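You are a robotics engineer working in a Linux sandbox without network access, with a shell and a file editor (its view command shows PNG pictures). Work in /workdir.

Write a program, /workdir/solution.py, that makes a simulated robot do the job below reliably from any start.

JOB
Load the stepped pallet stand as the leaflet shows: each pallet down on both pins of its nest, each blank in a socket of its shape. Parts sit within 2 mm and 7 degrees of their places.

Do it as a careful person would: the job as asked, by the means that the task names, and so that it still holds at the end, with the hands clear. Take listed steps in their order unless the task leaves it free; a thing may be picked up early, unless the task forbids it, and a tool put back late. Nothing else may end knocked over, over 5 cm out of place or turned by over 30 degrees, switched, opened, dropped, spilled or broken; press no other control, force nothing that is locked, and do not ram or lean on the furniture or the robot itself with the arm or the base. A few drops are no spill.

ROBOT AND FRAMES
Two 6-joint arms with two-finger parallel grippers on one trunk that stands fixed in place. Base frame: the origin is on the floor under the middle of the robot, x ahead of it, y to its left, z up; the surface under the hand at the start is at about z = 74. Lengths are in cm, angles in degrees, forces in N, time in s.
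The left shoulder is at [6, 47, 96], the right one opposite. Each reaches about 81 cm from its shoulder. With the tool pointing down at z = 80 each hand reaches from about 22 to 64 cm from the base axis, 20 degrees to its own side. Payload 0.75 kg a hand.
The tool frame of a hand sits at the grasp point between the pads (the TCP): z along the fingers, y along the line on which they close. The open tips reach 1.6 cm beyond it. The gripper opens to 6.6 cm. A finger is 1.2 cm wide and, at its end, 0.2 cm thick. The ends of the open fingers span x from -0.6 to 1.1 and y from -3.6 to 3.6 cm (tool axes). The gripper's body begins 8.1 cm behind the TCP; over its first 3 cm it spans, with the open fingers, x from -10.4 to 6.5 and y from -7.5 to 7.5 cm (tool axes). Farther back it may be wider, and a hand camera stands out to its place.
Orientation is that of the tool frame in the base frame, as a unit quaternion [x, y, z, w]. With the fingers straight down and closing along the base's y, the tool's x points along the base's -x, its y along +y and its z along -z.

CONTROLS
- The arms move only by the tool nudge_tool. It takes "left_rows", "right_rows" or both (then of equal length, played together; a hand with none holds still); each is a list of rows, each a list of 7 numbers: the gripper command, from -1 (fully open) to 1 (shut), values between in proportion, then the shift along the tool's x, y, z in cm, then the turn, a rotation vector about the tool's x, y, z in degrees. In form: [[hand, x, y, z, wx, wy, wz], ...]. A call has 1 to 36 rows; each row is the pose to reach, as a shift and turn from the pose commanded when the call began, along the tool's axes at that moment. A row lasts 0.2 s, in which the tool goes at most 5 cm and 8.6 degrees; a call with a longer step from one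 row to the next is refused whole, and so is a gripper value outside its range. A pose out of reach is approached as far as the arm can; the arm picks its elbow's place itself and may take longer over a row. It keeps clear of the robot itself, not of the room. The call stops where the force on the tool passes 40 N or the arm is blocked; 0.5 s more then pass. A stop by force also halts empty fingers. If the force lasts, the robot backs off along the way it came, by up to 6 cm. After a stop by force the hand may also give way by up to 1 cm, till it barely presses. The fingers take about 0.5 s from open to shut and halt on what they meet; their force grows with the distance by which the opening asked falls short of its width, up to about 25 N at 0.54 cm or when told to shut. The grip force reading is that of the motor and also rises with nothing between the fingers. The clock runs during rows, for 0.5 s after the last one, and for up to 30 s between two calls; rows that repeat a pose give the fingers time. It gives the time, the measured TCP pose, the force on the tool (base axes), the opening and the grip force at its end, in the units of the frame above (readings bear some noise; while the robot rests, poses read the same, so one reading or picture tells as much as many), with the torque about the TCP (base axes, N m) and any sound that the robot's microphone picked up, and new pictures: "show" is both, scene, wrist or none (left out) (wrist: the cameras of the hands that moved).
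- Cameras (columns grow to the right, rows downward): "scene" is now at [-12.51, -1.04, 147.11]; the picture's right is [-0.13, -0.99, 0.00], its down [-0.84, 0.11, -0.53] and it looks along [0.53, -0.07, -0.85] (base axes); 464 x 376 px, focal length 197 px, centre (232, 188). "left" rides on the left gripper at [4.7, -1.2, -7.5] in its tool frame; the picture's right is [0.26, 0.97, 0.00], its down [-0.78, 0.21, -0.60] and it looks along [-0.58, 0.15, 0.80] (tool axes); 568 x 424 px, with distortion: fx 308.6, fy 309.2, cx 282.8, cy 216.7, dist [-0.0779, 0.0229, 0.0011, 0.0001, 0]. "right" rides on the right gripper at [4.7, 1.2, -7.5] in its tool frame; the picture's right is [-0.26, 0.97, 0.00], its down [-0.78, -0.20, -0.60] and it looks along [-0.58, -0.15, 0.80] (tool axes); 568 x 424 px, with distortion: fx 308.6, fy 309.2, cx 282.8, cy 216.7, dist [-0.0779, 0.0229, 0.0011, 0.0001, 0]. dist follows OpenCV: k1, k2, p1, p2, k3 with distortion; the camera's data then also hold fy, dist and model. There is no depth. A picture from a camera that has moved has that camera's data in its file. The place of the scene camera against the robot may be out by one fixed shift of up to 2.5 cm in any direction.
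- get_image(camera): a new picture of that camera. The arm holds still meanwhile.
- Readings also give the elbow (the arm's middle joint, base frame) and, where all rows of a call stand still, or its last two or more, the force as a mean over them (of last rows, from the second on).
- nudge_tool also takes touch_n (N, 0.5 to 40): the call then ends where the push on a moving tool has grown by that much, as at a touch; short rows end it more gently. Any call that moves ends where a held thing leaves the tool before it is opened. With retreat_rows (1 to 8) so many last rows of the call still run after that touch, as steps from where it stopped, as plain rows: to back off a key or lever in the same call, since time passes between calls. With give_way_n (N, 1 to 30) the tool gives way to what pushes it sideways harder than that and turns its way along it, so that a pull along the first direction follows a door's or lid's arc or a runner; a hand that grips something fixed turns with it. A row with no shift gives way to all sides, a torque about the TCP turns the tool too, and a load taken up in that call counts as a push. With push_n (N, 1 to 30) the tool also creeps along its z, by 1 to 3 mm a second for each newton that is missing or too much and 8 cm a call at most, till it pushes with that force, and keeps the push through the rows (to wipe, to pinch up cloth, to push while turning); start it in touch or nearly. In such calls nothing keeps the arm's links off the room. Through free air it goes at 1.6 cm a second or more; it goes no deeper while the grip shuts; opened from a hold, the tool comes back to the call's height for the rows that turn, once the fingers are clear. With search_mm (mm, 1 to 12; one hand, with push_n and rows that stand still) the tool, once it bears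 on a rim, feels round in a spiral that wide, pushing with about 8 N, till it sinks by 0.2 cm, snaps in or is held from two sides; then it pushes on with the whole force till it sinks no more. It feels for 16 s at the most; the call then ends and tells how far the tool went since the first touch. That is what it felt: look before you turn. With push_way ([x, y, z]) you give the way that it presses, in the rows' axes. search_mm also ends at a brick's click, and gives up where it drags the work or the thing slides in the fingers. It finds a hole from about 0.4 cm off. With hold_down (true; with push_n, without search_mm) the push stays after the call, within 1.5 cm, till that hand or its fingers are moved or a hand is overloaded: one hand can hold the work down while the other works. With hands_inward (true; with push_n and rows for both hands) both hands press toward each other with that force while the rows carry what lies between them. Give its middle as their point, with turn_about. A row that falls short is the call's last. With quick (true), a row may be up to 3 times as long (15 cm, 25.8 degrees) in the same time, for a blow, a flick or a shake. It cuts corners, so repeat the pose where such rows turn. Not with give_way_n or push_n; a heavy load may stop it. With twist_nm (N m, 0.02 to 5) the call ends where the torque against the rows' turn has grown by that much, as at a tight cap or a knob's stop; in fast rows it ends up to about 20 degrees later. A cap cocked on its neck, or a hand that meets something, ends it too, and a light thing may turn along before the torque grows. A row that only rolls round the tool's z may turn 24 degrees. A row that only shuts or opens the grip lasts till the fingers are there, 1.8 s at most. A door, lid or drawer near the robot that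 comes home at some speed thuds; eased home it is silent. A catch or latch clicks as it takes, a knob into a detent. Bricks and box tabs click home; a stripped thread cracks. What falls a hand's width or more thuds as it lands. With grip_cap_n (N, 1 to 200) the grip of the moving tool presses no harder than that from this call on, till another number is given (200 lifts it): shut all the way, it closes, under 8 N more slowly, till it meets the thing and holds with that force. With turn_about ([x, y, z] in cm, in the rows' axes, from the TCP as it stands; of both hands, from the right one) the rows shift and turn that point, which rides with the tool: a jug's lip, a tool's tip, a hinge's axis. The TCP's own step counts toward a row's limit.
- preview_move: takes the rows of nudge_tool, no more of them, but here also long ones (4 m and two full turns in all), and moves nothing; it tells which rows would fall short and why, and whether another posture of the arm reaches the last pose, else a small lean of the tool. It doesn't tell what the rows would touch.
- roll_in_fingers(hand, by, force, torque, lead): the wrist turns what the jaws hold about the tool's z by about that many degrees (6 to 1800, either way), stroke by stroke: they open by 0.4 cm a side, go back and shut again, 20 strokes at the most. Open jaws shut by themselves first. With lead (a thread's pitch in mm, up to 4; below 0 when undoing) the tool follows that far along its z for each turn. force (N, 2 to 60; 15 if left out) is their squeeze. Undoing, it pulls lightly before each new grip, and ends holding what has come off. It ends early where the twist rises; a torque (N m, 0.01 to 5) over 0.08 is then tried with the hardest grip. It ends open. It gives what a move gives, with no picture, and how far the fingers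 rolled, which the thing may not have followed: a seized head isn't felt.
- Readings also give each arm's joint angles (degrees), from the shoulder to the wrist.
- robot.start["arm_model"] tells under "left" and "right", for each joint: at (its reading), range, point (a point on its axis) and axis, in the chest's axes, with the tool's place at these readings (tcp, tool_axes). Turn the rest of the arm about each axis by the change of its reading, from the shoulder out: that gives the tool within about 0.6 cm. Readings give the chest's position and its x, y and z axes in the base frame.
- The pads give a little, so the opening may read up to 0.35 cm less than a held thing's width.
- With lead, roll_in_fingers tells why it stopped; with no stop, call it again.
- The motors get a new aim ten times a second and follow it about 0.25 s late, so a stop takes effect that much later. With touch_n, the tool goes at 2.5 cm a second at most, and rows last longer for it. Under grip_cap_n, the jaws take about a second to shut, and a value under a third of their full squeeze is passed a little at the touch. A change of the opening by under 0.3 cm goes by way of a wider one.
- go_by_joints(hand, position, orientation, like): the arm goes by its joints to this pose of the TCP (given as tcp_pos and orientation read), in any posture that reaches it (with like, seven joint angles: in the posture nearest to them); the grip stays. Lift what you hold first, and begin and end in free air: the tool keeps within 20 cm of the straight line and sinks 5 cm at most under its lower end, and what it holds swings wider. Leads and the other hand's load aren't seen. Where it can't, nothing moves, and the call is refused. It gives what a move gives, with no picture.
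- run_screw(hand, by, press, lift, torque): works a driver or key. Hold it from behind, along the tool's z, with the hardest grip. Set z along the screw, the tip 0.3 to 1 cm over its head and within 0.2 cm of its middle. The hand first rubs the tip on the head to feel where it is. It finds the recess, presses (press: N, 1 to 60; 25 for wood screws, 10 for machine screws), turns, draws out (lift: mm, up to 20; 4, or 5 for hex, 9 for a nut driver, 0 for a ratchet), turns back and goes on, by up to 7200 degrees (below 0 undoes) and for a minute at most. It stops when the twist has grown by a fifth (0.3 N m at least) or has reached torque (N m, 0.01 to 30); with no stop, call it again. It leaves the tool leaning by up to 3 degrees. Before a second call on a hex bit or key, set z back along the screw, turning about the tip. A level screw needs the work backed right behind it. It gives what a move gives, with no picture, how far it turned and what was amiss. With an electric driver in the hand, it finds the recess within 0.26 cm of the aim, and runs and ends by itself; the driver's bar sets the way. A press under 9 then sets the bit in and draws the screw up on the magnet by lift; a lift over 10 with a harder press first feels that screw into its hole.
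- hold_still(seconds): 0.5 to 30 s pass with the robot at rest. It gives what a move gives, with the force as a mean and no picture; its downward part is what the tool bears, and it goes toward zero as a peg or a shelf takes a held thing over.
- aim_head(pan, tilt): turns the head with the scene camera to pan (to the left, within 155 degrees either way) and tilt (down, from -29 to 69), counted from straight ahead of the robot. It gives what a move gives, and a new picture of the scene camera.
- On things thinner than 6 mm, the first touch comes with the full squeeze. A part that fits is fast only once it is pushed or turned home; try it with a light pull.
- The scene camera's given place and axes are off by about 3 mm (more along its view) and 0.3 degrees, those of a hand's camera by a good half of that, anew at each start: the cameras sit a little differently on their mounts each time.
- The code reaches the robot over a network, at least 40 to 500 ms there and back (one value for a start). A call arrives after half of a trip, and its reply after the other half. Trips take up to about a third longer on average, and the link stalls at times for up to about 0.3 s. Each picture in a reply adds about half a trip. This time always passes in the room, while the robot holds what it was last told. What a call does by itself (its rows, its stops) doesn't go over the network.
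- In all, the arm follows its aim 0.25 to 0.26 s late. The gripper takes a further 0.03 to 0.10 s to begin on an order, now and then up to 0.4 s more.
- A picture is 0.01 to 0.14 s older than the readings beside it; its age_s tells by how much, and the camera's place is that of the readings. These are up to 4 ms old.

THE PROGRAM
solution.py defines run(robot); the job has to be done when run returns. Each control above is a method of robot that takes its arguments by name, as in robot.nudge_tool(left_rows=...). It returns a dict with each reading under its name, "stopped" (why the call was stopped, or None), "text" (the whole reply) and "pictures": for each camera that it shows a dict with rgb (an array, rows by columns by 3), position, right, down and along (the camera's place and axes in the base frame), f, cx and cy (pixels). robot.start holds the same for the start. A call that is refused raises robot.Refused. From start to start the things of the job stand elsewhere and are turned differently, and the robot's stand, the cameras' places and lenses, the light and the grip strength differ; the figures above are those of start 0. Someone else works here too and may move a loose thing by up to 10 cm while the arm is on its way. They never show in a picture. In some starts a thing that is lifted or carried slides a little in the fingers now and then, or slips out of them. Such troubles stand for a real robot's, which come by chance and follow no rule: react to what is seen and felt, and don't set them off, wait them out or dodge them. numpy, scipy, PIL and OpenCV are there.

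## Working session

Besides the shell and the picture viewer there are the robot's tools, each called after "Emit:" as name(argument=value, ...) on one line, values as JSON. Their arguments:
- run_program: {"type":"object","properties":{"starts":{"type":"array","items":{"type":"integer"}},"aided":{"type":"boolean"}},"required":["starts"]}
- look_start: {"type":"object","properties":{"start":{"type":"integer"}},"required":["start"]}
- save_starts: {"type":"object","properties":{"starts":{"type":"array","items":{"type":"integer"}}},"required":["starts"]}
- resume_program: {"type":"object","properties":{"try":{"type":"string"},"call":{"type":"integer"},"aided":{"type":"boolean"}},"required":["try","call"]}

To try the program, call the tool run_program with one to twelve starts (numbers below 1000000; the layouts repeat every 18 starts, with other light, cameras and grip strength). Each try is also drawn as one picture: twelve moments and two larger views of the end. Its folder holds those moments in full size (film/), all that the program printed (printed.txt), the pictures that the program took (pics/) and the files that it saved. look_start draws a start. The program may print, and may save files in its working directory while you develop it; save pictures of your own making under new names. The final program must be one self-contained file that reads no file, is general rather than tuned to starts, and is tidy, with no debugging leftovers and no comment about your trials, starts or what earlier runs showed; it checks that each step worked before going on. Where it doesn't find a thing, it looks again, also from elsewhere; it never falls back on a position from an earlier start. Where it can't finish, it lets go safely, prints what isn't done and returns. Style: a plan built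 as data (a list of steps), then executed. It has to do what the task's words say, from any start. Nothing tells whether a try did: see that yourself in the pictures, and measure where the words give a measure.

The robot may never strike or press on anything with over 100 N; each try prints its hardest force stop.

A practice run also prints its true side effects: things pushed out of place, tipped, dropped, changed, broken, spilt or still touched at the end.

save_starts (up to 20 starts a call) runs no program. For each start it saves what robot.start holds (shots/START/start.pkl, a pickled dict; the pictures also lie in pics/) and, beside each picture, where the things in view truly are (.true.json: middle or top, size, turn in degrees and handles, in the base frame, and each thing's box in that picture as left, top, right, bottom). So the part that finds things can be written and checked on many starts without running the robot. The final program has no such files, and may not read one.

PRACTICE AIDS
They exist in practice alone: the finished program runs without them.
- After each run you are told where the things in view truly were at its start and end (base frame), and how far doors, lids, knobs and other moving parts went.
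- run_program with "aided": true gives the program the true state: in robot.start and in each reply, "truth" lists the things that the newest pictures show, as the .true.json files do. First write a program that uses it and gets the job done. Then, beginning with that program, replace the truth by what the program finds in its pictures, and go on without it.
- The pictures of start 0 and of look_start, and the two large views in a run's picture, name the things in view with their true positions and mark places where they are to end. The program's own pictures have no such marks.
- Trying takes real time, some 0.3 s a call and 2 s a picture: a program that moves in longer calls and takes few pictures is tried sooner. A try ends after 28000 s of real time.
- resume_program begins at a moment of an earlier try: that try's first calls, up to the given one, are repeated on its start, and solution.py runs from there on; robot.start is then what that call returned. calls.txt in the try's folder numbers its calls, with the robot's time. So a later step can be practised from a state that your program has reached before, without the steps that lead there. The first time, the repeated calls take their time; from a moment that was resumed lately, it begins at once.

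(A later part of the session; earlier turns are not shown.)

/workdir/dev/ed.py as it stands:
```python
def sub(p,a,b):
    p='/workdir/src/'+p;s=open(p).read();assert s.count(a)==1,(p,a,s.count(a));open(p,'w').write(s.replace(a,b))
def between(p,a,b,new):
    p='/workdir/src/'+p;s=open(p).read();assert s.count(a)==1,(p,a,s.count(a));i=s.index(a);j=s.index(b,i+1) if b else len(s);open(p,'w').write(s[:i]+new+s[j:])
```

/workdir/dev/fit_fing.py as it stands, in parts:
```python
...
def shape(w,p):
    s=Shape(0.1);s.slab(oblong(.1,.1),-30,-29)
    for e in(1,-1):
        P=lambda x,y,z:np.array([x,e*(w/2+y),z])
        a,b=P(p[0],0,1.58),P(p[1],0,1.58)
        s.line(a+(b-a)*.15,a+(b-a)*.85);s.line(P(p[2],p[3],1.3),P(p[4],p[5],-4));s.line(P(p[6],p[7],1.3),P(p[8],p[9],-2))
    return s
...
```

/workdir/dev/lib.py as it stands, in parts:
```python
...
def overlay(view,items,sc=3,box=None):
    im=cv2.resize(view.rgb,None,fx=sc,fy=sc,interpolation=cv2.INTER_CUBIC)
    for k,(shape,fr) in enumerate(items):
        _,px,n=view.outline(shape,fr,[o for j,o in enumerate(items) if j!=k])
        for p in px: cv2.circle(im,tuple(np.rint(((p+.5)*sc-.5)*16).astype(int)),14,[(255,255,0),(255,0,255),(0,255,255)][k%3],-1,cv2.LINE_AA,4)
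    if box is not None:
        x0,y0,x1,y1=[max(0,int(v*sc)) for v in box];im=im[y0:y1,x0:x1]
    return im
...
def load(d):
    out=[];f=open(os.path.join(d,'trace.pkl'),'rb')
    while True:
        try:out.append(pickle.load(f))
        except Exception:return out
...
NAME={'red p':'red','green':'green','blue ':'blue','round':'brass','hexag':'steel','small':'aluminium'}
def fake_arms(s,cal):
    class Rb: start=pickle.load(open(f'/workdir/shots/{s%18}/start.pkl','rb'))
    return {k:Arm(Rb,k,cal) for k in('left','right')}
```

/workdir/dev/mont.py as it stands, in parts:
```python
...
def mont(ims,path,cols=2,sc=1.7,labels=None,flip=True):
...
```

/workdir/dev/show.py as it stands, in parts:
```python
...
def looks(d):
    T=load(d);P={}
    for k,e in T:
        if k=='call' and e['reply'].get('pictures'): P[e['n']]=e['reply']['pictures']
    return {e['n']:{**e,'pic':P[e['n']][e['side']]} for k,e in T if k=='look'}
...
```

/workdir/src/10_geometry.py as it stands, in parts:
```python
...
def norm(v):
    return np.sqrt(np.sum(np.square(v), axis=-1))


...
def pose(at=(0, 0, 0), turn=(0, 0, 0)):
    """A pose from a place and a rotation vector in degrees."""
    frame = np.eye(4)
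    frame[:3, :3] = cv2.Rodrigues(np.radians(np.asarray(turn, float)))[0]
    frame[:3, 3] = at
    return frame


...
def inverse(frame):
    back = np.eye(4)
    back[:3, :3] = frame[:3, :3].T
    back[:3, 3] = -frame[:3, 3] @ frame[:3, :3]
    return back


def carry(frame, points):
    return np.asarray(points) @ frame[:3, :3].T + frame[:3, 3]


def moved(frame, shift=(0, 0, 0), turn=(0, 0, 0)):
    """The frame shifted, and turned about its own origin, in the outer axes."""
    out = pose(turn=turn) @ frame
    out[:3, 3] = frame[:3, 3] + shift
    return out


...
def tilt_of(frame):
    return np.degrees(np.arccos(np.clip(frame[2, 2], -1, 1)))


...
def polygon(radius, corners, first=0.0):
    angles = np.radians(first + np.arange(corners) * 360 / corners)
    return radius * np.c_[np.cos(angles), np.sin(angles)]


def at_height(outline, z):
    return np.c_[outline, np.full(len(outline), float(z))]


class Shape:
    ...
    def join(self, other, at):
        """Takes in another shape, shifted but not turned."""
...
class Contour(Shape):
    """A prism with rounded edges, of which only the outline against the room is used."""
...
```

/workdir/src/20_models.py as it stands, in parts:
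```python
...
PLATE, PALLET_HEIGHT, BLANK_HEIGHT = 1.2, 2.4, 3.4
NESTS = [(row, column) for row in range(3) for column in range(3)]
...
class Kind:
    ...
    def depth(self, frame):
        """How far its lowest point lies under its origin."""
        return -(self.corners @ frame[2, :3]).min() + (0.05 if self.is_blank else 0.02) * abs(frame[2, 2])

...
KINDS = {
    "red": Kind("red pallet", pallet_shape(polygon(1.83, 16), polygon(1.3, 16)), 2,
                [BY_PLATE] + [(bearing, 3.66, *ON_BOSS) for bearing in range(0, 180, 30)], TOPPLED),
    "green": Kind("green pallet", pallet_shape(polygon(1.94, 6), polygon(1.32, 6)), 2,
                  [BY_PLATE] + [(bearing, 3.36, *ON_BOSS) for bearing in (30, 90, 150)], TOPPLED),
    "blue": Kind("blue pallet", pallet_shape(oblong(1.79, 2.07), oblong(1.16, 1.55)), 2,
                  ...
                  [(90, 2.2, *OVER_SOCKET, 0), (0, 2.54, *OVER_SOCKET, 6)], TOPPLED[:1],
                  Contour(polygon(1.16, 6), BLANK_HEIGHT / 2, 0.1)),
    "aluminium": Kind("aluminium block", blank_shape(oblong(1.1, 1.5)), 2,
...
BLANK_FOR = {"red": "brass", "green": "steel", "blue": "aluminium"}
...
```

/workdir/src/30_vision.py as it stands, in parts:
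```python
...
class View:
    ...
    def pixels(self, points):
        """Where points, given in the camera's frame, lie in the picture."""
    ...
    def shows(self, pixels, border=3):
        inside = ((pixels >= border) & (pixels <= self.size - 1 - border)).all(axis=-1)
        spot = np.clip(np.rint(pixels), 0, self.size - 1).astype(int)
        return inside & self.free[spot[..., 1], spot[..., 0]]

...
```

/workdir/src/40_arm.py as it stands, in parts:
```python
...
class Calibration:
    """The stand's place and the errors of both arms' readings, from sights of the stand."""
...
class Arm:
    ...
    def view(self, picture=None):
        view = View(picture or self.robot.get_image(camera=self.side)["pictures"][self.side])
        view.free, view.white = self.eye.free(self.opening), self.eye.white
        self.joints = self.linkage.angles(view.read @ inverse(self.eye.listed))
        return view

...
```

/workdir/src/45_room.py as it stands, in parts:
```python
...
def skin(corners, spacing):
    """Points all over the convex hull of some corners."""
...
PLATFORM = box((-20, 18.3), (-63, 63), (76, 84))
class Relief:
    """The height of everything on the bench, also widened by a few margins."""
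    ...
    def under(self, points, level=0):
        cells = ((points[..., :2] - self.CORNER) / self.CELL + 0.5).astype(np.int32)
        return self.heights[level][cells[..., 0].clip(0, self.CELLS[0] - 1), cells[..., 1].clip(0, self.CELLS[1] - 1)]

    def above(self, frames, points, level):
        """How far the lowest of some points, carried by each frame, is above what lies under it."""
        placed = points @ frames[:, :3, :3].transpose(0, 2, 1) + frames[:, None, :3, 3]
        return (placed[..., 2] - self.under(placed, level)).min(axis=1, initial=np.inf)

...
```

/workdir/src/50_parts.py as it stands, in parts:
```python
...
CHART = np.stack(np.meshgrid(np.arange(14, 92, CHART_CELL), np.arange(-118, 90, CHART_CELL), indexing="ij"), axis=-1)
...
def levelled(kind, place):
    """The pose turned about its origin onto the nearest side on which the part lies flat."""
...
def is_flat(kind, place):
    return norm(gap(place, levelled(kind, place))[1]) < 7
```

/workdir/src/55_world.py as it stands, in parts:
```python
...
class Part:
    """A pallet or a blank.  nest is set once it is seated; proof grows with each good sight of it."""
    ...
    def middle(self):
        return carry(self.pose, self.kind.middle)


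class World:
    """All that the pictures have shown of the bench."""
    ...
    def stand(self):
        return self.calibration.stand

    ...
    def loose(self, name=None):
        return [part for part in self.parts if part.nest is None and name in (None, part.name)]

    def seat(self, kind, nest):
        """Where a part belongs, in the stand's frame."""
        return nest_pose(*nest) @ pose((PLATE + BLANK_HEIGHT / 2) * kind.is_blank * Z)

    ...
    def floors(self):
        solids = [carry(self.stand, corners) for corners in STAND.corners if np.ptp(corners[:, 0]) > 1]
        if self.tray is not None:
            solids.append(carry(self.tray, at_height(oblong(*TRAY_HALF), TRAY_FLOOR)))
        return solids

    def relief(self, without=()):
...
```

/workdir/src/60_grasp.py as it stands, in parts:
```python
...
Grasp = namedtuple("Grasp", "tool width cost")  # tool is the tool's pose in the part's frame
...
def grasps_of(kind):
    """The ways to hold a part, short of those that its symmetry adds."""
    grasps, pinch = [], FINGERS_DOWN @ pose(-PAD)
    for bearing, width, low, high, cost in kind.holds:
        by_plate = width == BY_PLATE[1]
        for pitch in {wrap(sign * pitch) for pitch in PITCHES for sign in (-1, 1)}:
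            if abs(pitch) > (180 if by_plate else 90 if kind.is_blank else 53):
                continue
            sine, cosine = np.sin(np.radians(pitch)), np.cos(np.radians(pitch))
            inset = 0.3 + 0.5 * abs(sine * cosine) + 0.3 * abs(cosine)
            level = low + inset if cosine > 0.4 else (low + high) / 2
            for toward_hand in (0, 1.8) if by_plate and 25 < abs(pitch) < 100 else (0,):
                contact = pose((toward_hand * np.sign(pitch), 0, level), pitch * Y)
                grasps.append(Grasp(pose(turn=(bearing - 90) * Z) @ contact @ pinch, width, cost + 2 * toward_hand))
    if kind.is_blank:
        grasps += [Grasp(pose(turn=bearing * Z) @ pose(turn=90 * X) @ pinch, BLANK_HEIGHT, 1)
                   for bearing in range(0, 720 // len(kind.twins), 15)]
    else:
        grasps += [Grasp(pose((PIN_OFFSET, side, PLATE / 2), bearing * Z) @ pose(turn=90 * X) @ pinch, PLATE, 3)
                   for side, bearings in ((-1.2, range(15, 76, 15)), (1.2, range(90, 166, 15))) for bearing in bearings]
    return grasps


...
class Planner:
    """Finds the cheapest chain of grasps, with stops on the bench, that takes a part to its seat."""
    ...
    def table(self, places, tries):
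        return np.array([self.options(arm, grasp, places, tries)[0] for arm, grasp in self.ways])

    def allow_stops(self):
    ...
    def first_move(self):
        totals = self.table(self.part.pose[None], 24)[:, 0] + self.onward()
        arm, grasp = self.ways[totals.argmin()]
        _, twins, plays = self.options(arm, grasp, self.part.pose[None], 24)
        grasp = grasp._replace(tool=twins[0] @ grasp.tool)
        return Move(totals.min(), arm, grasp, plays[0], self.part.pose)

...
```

```bash
cd /workdir; export OMP_NUM_THREADS=1 OPENBLAS_NUM_THREADS=1; cat > dev/wl.py <<'E'
from lib import *
import time
RW=pickle.load(open('dev/worlds.pkl','rb'))
col=dict(zip(NESTS,[{'r':'red','g':'green','b':'blue'}[c] for c in'brggbrrgb']))
def world(s):
    r=RW[s];cal=Calibration(74.);cal.values=r['values'];cal.sights['right']=[1];arms=list(fake_arms(s,cal).values());W=World(cal);W.board=r['board'];W.tray=r['tray'];W.bare=r['bare']
    for n in KINDS:
        for m,p,pr in sorted([x for x in r['parts'] if x[0]==n],key=lambda x:-x[2])[:3]:
            q=Part(m,p);q.proof=1;W.parts.append(q);W.trodden|=norm(CHART-q.middle[:2])<q.kind.radius+1.5
            if is_flat(q.kind,p): q.pose=levelled(q.kind,p);q.pose[2,3]=Relief(W.bench,W.floors()).under(q.middle)+q.kind.depth(q.pose)
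    return W,arms
def fill(W,blanks):
    for nest in NESTS:
        for n in [col[nest]]+[BLANK_FOR[col[nest]]]*blanks: q=Part(n,np.eye(4));q.nest=nest;q.proof=1;W.parts.append(q)
E
cat > dev/tight.py <<'E'
from wl import *
rng=np.random.default_rng(0);out=[]
for s in eval(sys.argv[1]):
    for bl in(0,1):
        W,arms=world(s);loose=[p for p in W.parts if p.kind.is_blank==bl]
        if bl: W.parts=list(loose)
        fill(W,bl)
        for p in loose:
            P=Planner(W,arms,p,W.stand@W.seat(p.kind,(0,1)));places=[p.pose];pts=skin(p.kind.corners,.8) if 0 else p.kind.shape.points[::3]
            for k in range(60):
                a=rng.uniform(0,7);q=moved(p.pose,rng.uniform(5,10)*np.array([np.cos(a),np.sin(a),0]),rng.uniform(-20,20)*Z)
                if len(places)<9 and P.relief.above(q[None],pts,2)[0]>-.15: places.append(q)
            places=np.array(places);t=P.table(places,24).min(0);P.relief=Relief(W.bench,[PLATFORM]);f=np.array([P.table(q[None],3).min() if c==np.inf else 0 for q,c in zip(places,t)])
            out+=[(s,p.name,k,q,c,g) for k,(q,c,g) in enumerate(zip(places,t,f))]
pickle.dump(out,open(sys.argv[2],'wb'))
E
python3 dev/tight.py "range(0,18,2)" /tmp/a.pkl & python3 dev/tight.py "range(1,18,2)" /tmp/b.pkl; wait
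cat > dev/t2.py <<'E'
from wl import *
R=pickle.load(open('/tmp/a.pkl','rb'))+pickle.load(open('/tmp/b.pkl','rb'));pickle.dump(R,open('dev/tight.pkl','wb'))
for bl in(0,1):
    for mv in(0,1):
        Q=[r for r in R if KINDS[r[1]].is_blank==bl and (r[2]>0)==mv];B=[r for r in Q if r[4]==np.inf];print(bl,mv,len(Q),len(B),'unreachable anyway',sum(r[5]==np.inf for r in B))
        print(' '.join('%d%s(%.0f,%.0f)%s'%(r[0],r[1][:2],*(r[3][:2,3]-RW[r[0]]['values'][:2]),'!'*int(r[5]==np.inf)) for r in B[:40]))
E
python3 dev/t2.py
```

```text
0 0 162 3 unreachable anyway 0
2re(18,4) 7gr(20,18) 15gr(19,22)
0 1 1187 41 unreachable anyway 19
0bl(24,33)! 0bl(24,29)! 0bl(18,19) 2re(18,12) 2re(18,10) 2re(17,10) 2re(17,11) 2re(22,12) 2re(18,9) 4bl(26,36)! 8gr(21,39)! 8bl(23,11) 8bl(21,16) 8bl(22,11) 8bl(22,12) 12bl(23,30)! 14re(19,20)! 14re(21,23)! 14re(19,20)! 3bl(24,32)! 3bl(24,37)! 7gr(20,11) 7gr(20,12) 7gr(20,12) 7gr(16,9) 11re(22,-1) 11re(21,-1) 11re(18,0) 11re(19,17) 11re(25,28)! 11re(20,19) 11re(22,24)! 11re(24,30)! 11re(25,30)! 11re(20,20) 11gr(21,38)! 11gr(23,38)! 11gr(24,37)! 11bl(8,21) 17bl(15,32)!
1 0 162 5 unreachable anyway 0
6st(5,-17) 14br(18,-6) 9st(15,1) 15al(20,-16) 15al(22,-8)
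1 1 1239 42 unreachable anyway 4
0al(35,-27)! 0al(33,-27)! 0al(15,-12) 2al(17,4) 2al(20,1) 2al(16,3) 6st(14,-16) 8st(15,3) 14br(26,-1)! 14br(23,-4) 14br(19,0) 14al(15,-12) 14al(19,-10) 14al(21,-13) 5br(34,-33)! 9st(15,9) 9st(18,7) 9st(17,10) 9st(17,7) 9st(16,-7) 9al(31,-26) 9al(33,-25) 11st(14,-13) 11al(18,-13) 11al(18,-11) 11al(18,-9) 15al(16,-12) 15al(17,-8) 15al(16,-12) 15al(16,-11) 15al(15,-14) 15al(15,-15) 15al(16,-10) 15al(15,-12) 15al(17,-11) 15al(16,-2) 15al(17,-15) 15al(17,-5) 15al(16,-10) 15al(16,-4)
```

```bash
cd /workdir; export OMP_NUM_THREADS=1 OPENBLAS_NUM_THREADS=1; cat > dev/t.py <<'E'
from wl import *
DB=pickle.load(open('dev/db.pkl','rb'));ims=[];lab=[]
for s,n in((6,'steel'),(14,'brass'),(10,'steel')):
    W,arms=world(s);p=max(W.loose(n),key=lambda p:1-abs(p.pose[2,2]));q=inverse(W.stand)@p.pose;print(s,q[:3,3],q[:3,2],p.middle,[t for t in DB[s]['truth'] if norm(t['centre']-p.middle)<3])
    P=Planner(W,arms,p,W.stand@W.seat(p.kind,(0,1)));print(P.table(p.pose[None],24).min());P.allow_stops();print(P.first_move().cost)
    A={a.side:a for a in arms};c=[]
    for l in DB[s]['looks']:
        a=A[l['side']];v=a.view(pic(l['pic']));x=carry(inverse(a.camera),p.middle);px=v.pixels(x)
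        if x[2]>3 and v.shows(px,40): h=9*308/norm(x);c.append((norm(x),cv2.resize(overlay(v,[],sc=2,box=(*(px-h),*(px+h))),(300,300))))
    for d,im in sorted(c,key=lambda c:c[0])[:3 if s!=10 else 2]: ims.append(im);lab.append(s)
mont(ims,'/tmp/m.png',4,1,lab)
E
python3 dev/t.py
```

```text
6 [  5.68 -16.56   1.07] [ 0.99 -0.13  0.  ] [ 42.79 -46.97  75.14] [{'name': 'hexagon steel blank', 'centre': [43.1, -46.6, 75.1], 'size': [2.2, 2.5, 3.4], 'yaw': 82.0, 'tilt': 90, 'foot_top_z': [73.4, 76.7]}]
inf
inf
14 [-11.59 -19.34   2.  ] [-0.2  -0.77  0.6 ] [ 35.92 -34.5   75.97] [{'name': 'round brass blank', 'centre': [36.0, -34.4, 75.9], 'size': [2.5, 2.5, 3.4], 'yaw': -8.0, 'tilt': 55, 'foot_top_z': [73.7, 78.1]}]
0.9450576979899112
12.335873166439756
10 [ 11.97 -20.06   1.07] [ 0.38 -0.92  0.  ] [ 49.85 -49.81  75.04] [{'name': 'hexagon steel blank', 'centre': [49.1, -50.1, 75.1], 'size': [2.2, 2.5, 3.4], 'yaw': 23.0, 'tilt': 90, 'foot_top_z': [73.4, 76.7]}]
0.3000000000059653
30.664941406254716
```

View /tmp/m.png

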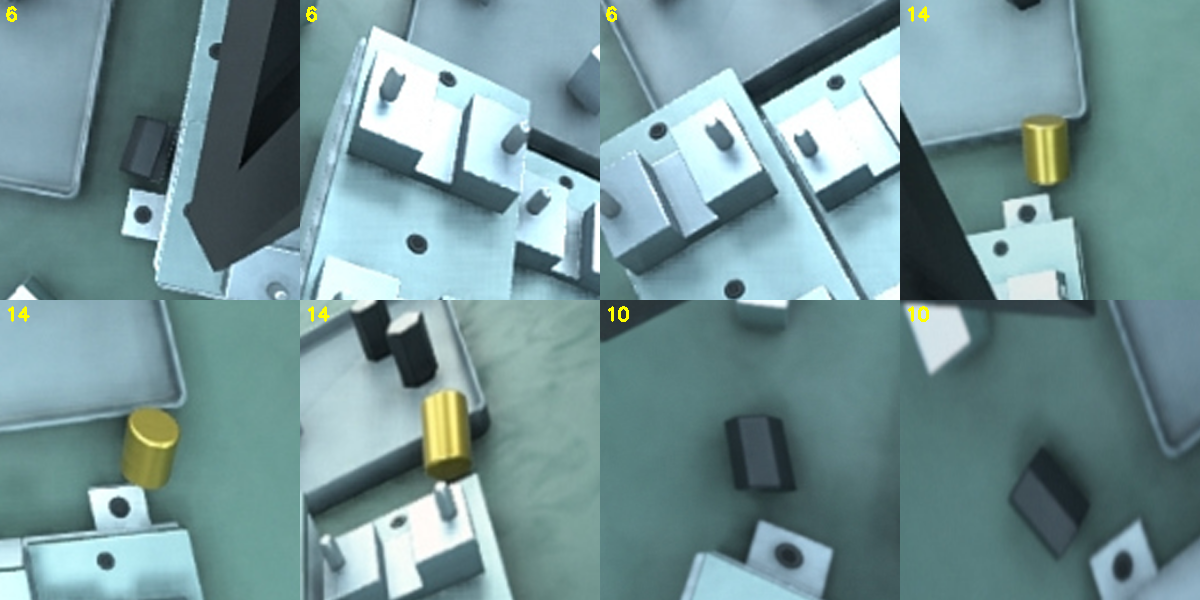

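```bash
cd /workdir; export OMP_NUM_THREADS=1 OPENBLAS_NUM_THREADS=1; cat > dev/ev.py <<'E'
from show import *
# held part: estimate minus truth (in the stand's frame), per carry
for d in sys.argv[1:]:
    T=load(d);TR={e['n']:e['reply'].get('truth',[]) for k,e in T if k=='call'};L=looks(d)
    pal=[np.array(t['centre']) for n in TR for t in TR[n] if t['name'].startswith('green p') and abs(t['centre'][2]-84.8)<.05]
    S=np.median(pal,0)-(8.2,0,10.8);row=[];prev=None
    for n in sorted(L):
        e=L[n]
        if not e['load']:
            if row and KINDS[prev].is_blank: print(d[-2:],prev[:2],' '.join(row))
            row=[];continue
        prev=e['load'];p=inverse(e['stand'])@e['camera']@inverse(e['mount'])@e['hold'];m=carry(p,KINDS[prev].middle)
        c=[t for t in TR[n] if NAME.get(t['name'][:5])==prev and norm(t['centre']-S-m)<1.5]
        if c and e['fit'] and len(row)<5: row.append('%d(%.2f %.2f %.2f|%d/%d)'%(n,*((m-c[0]['centre']+S)@(inverse(e['stand'])@e['camera']@inverse(e['mount']))[:3,:3]),min(tilt_of(p),180-tilt_of(p)),c[0]['tilt']))
E
python3 dev/ev.py runs/014_start0 runs/014_start4 | sed 's/0\././g'; cat runs/014_*/out.txt | grep " shut " | tr -d '[]' | awk '{n++;for(i=5;i<=7;i++){s[i]+=$i;q[i]+=$i*$i}}END{for(i=5;i<=7;i++)print s[i]/n,sqrt(q[i]/n-s[i]*s[i]/n/n)}'
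```

```text
t0 al 296(.02 .07 .01|0/0) 298(.00 .09 .02|0/1) 300(.04 .09 -.03|0/1) 303(-.22 .02 .18|1/1)
t0 st 316(-.13 .05 .19|0/1) 318(-.07 .01 .14|0/0) 320(-.07 .02 .15|0/0) 323(.08 .03 -.01|0/0)
t0 br 337(-.01 .00 .01|0/0) 339(.03 -.00 -.05|0/0) 341(.03 -.03 -.02|0/0) 344(-.11 -.04 .02|5/0)
t0 br 357(.04 -.02 .02|0/0) 359(.02 .01 -.00|0/0) 361(-.02 .02 .00|0/0) 364(-.15 -.02 .13|1/0)
t0 st 400(-.08 .03 -.01|0/1) 402(-.09 .03 .05|0/0) 404(-.03 .04 .06|0/0) 406(-.05 .05 .06|0/0) 410(-.07 -.04 .11|0/0)
t0 st 421(-.10 .00 .17|1/1) 423(-.05 -.06 .18|0/1) 425(-.11 -.02 .18|0/1) 427(-.02 .01 .05|1/1) 430(.01 .03 .10|0/0)
t0 br 445(-.02 -.01 .07|0/0) 447(-.06 .01 .01|0/1) 449(.00 .03 -.01|0/0) 452(.02 -.01 -.15|7/0)
t0 al 467(-.14 .03 .11|0/0) 469(-.10 -.03 .08|0/0) 471(-.05 .07 .05|0/0) 474(-.06 -.01 .07|0/0)
t4 al 387(-.02 .09 .00|0/1) 389(-.02 .08 -.04|1/2) 391(-.02 .06 -.01|0/2) 393(-.02 -.01 .01|0/1) 395(.00 -.01 -.00|0/1)
t4 st 414(-.02 -.00 .06|0/1) 416(.06 -.04 .04|0/1) 418(-.02 -.01 .12|1/0) 421(-.11 -.04 .02|7/0)
t4 br 435(-.02 -.08 -.05|0/1) 437(.04 -.05 -.08|1/1) 439(.10 -.04 -.06|1/1) 441(.01 -.09 -.08|1/1) 444(.25 -.01 -.46|10/0)
t4 br 487(-.00 -.01 .03|0/1) 489(-.00 .02 -.02|0/0) 491(-.02 -.01 -.01|0/0) 494(.08 .03 -.29|9/0)
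t4 st 530(-.02 -.05 .27|1/2) 532(-.01 -.03 .12|2/2) 534(-.03 -.01 .25|1/2) 536(-.03 -.08 .17|0/1) 541(-.03 .00 .17|2/2)
t4 st 568(-.01 .03 .22|0/0) 570(-.05 .04 .18|0/1) 572(-.02 -.04 .18|1/2) 574(.02 .03 .12|0/1) 576(-.05 -.00 .15|1/0)
t4 st 593(-.05 -.03 .15|0/1) 595(-.06 .01 .17|0/0) 597(-.15 -.00 .14|1/2) 599(-.05 -.03 .12|0/1) 601(-.04 -.02 .19|0/1)
t4 st 615(-.04 -.08 .47|0/1) 617(-.14 -.01 .21|0/1) 619(-.04 -.02 .20|1/1) 621(-.08 .01 .21|0/1) 623(-.13 -.07 .23|0/1)
t4 br 640(-.11 -.05 .14|0/1) 642(-.08 .06 .14|0/1) 644(-.03 .02 .15|0/0) 647(-.04 .02 .08|1/1)
t4 al 662(.03 .14 -.09|0/0) 664(.07 .13 -.06|0/0) 666(.08 .05 -.05|0/1) 668(.01 .07 -.10|1/1) 670(.02 .12 -.13|1/1)
0.0120313 0.104151
0.00921875 0.109478
0.0446875 0.124122
```

```bash
cd /workdir; export OMP_NUM_THREADS=1 OPENBLAS_NUM_THREADS=1; cd dev; python3 - <<'E'
from ed import *
sub('20_models.py','Contour(polygon(1.16, 6)','Contour(polygon(1.145, 6)')
between('60_grasp.py','''            for toward_hand in (0, 1.8)''','''    else:
        grasps += [Grasp(pose((PIN''','''            contacts = [(-0.35 * sine ** 3 * kind.is_blank, level, 0)]
            if by_plate and 25 < abs(pitch) < 100:
                contacts.append((1.8 * np.sign(pitch), level, 3.6))
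            if kind.is_blank and cosine > 0.4:
                contacts.append((contacts[0][0], 1.2, 3.6))
            grasps += [Grasp(pose(turn=(bearing - 90) * Z) @ pose((x, 0, z), pitch * Y) @ pinch, width, cost + extra)
                       for x, z, extra in contacts]
    if kind.is_blank:
        grasps += [Grasp(pose(turn=bearing * Z) @ pose(turn=90 * X) @ pose(back * Z) @ pinch, BLANK_HEIGHT, 1 + 5 * back)
                   for bearing in range(0, 720 // len(kind.twins), 10) for back in (0, 0.6)]
''')
E
cd ..; cat > dev/t2.py <<'E'
from wl import *
R=[r for r in pickle.load(open('dev/tight.pkl','rb')) if r[4]==np.inf and r[5]<np.inf];o=[]
for s,n,k,q,_,_ in R[int(sys.argv[1])::2]:
    res=[]
    for state in (2,1,0):
        W,arms=world(s);bl=KINDS[n].is_blank;p=min(W.loose(n),key=lambda p:abs(norm(p.middle-q[:3,3])-(7.5 if k else 0)))
        if bl and state: W.parts=[x for x in W.parts if x.kind.is_blank]
        if state>1-bl: fill(W,bl and state==2)
        P=Planner(W,arms,p,W.stand);res.append(P.table(q[None],24).min()<np.inf)
        if state==2:
            res.append(P.table(np.array([moved(q,turn=t*Z) for t in(-25,-12,12,25)]),24).min()<np.inf)
            res.append(P.table(np.array([moved(q,turn=t) for t in at_height(polygon(20 if bl else 9,8),0)]),24).min()<np.inf)
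    o.append(res);print('%d%s%s%s'%(s,n[:2],'' if k else '*',''.join(str(int(x)) for x in res)),end=' ')
print(len(o),np.sum(o,0))
E
python3 dev/t2.py 0 > /tmp/a.txt & python3 dev/t2.py 1; wait; cat /tmp/a.txt
```

```text
0al01101 Traceback (most recent call last):
  File "/workdir/dev/t2.py", line 8, in <module>
    if state>1-bl: fill(W,bl and state==2)
                   ~~~~^^^^^^^^^^^^^^^^^^^
  File "/workdir/dev/wl.py", line 14, in fill
    for n in [col[nest]]+[BLANK_FOR[col[nest]]]*blanks: q=Part(n,np.eye(4));q.nest=nest;q.proof=1;W.parts.append(q)
                         ~~~~~~~~~~~~~~~~~~~~~~^~~~~~~
TypeError: can't multiply sequence by non-int of type 'numpy.bool'
Traceback (most recent call last):
  File "/workdir/dev/t2.py", line 8, in <module>
    if state>1-bl: fill(W,bl and state==2)
                   ~~~~^^^^^^^^^^^^^^^^^^^
  File "/workdir/dev/wl.py", line 14, in fill
    for n in [col[nest]]+[BLANK_FOR[col[nest]]]*blanks: q=Part(n,np.eye(4));q.nest=nest;q.proof=1;W.parts.append(q)
                         ~~~~~~~~~~~~~~~~~~~~~~^~~~~~~
TypeError: can't multiply sequence by non-int of type 'numpy.bool'
```

```bash
cd /workdir; export OMP_NUM_THREADS=1 OPENBLAS_NUM_THREADS=1; sed -i 's/\]\*blanks/]*int(blanks)/' dev/wl.py; python3 dev/t2.py 0 > /tmp/a.txt & python3 dev/t2.py 1; wait; cat /tmp/a.txt
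```

```text
0al01101 2re*00111 2re00000 2re00000 2al01100 2al01100 6st01111 8bl01100 8bl01111 14br*00000 14br00000 14al00100 7gr*01011 7gr01111 7gr01100 9st00000 9st00000 9st11111 9al01100 11re00100 11re00000 11re00000 11st11111 11al00111 15gr*00100 15al00000 15al00100 15al11111 15al00100 15al*00000 15al00100 15al00001 15al00000 15al00100 34 [ 3 13 21  9 11]
0bl01100 2re00000 2re00000 2re00000 2re00000 2al11111 6st*11111 8bl01111 8bl01111 8st01101 14br11111 14al00101 14al01100 7gr01111 7gr01111 9st*00101 9st00101 9st00100 9al01100 11re01111 11re00000 11re00000 11bl01100 11al11111 11al10111 15al*00000 15al11011 15al00011 15al11111 15al01000 15al11111 15al01111 15al00000 15al01000 34 [ 8 20 22 15 19]
```

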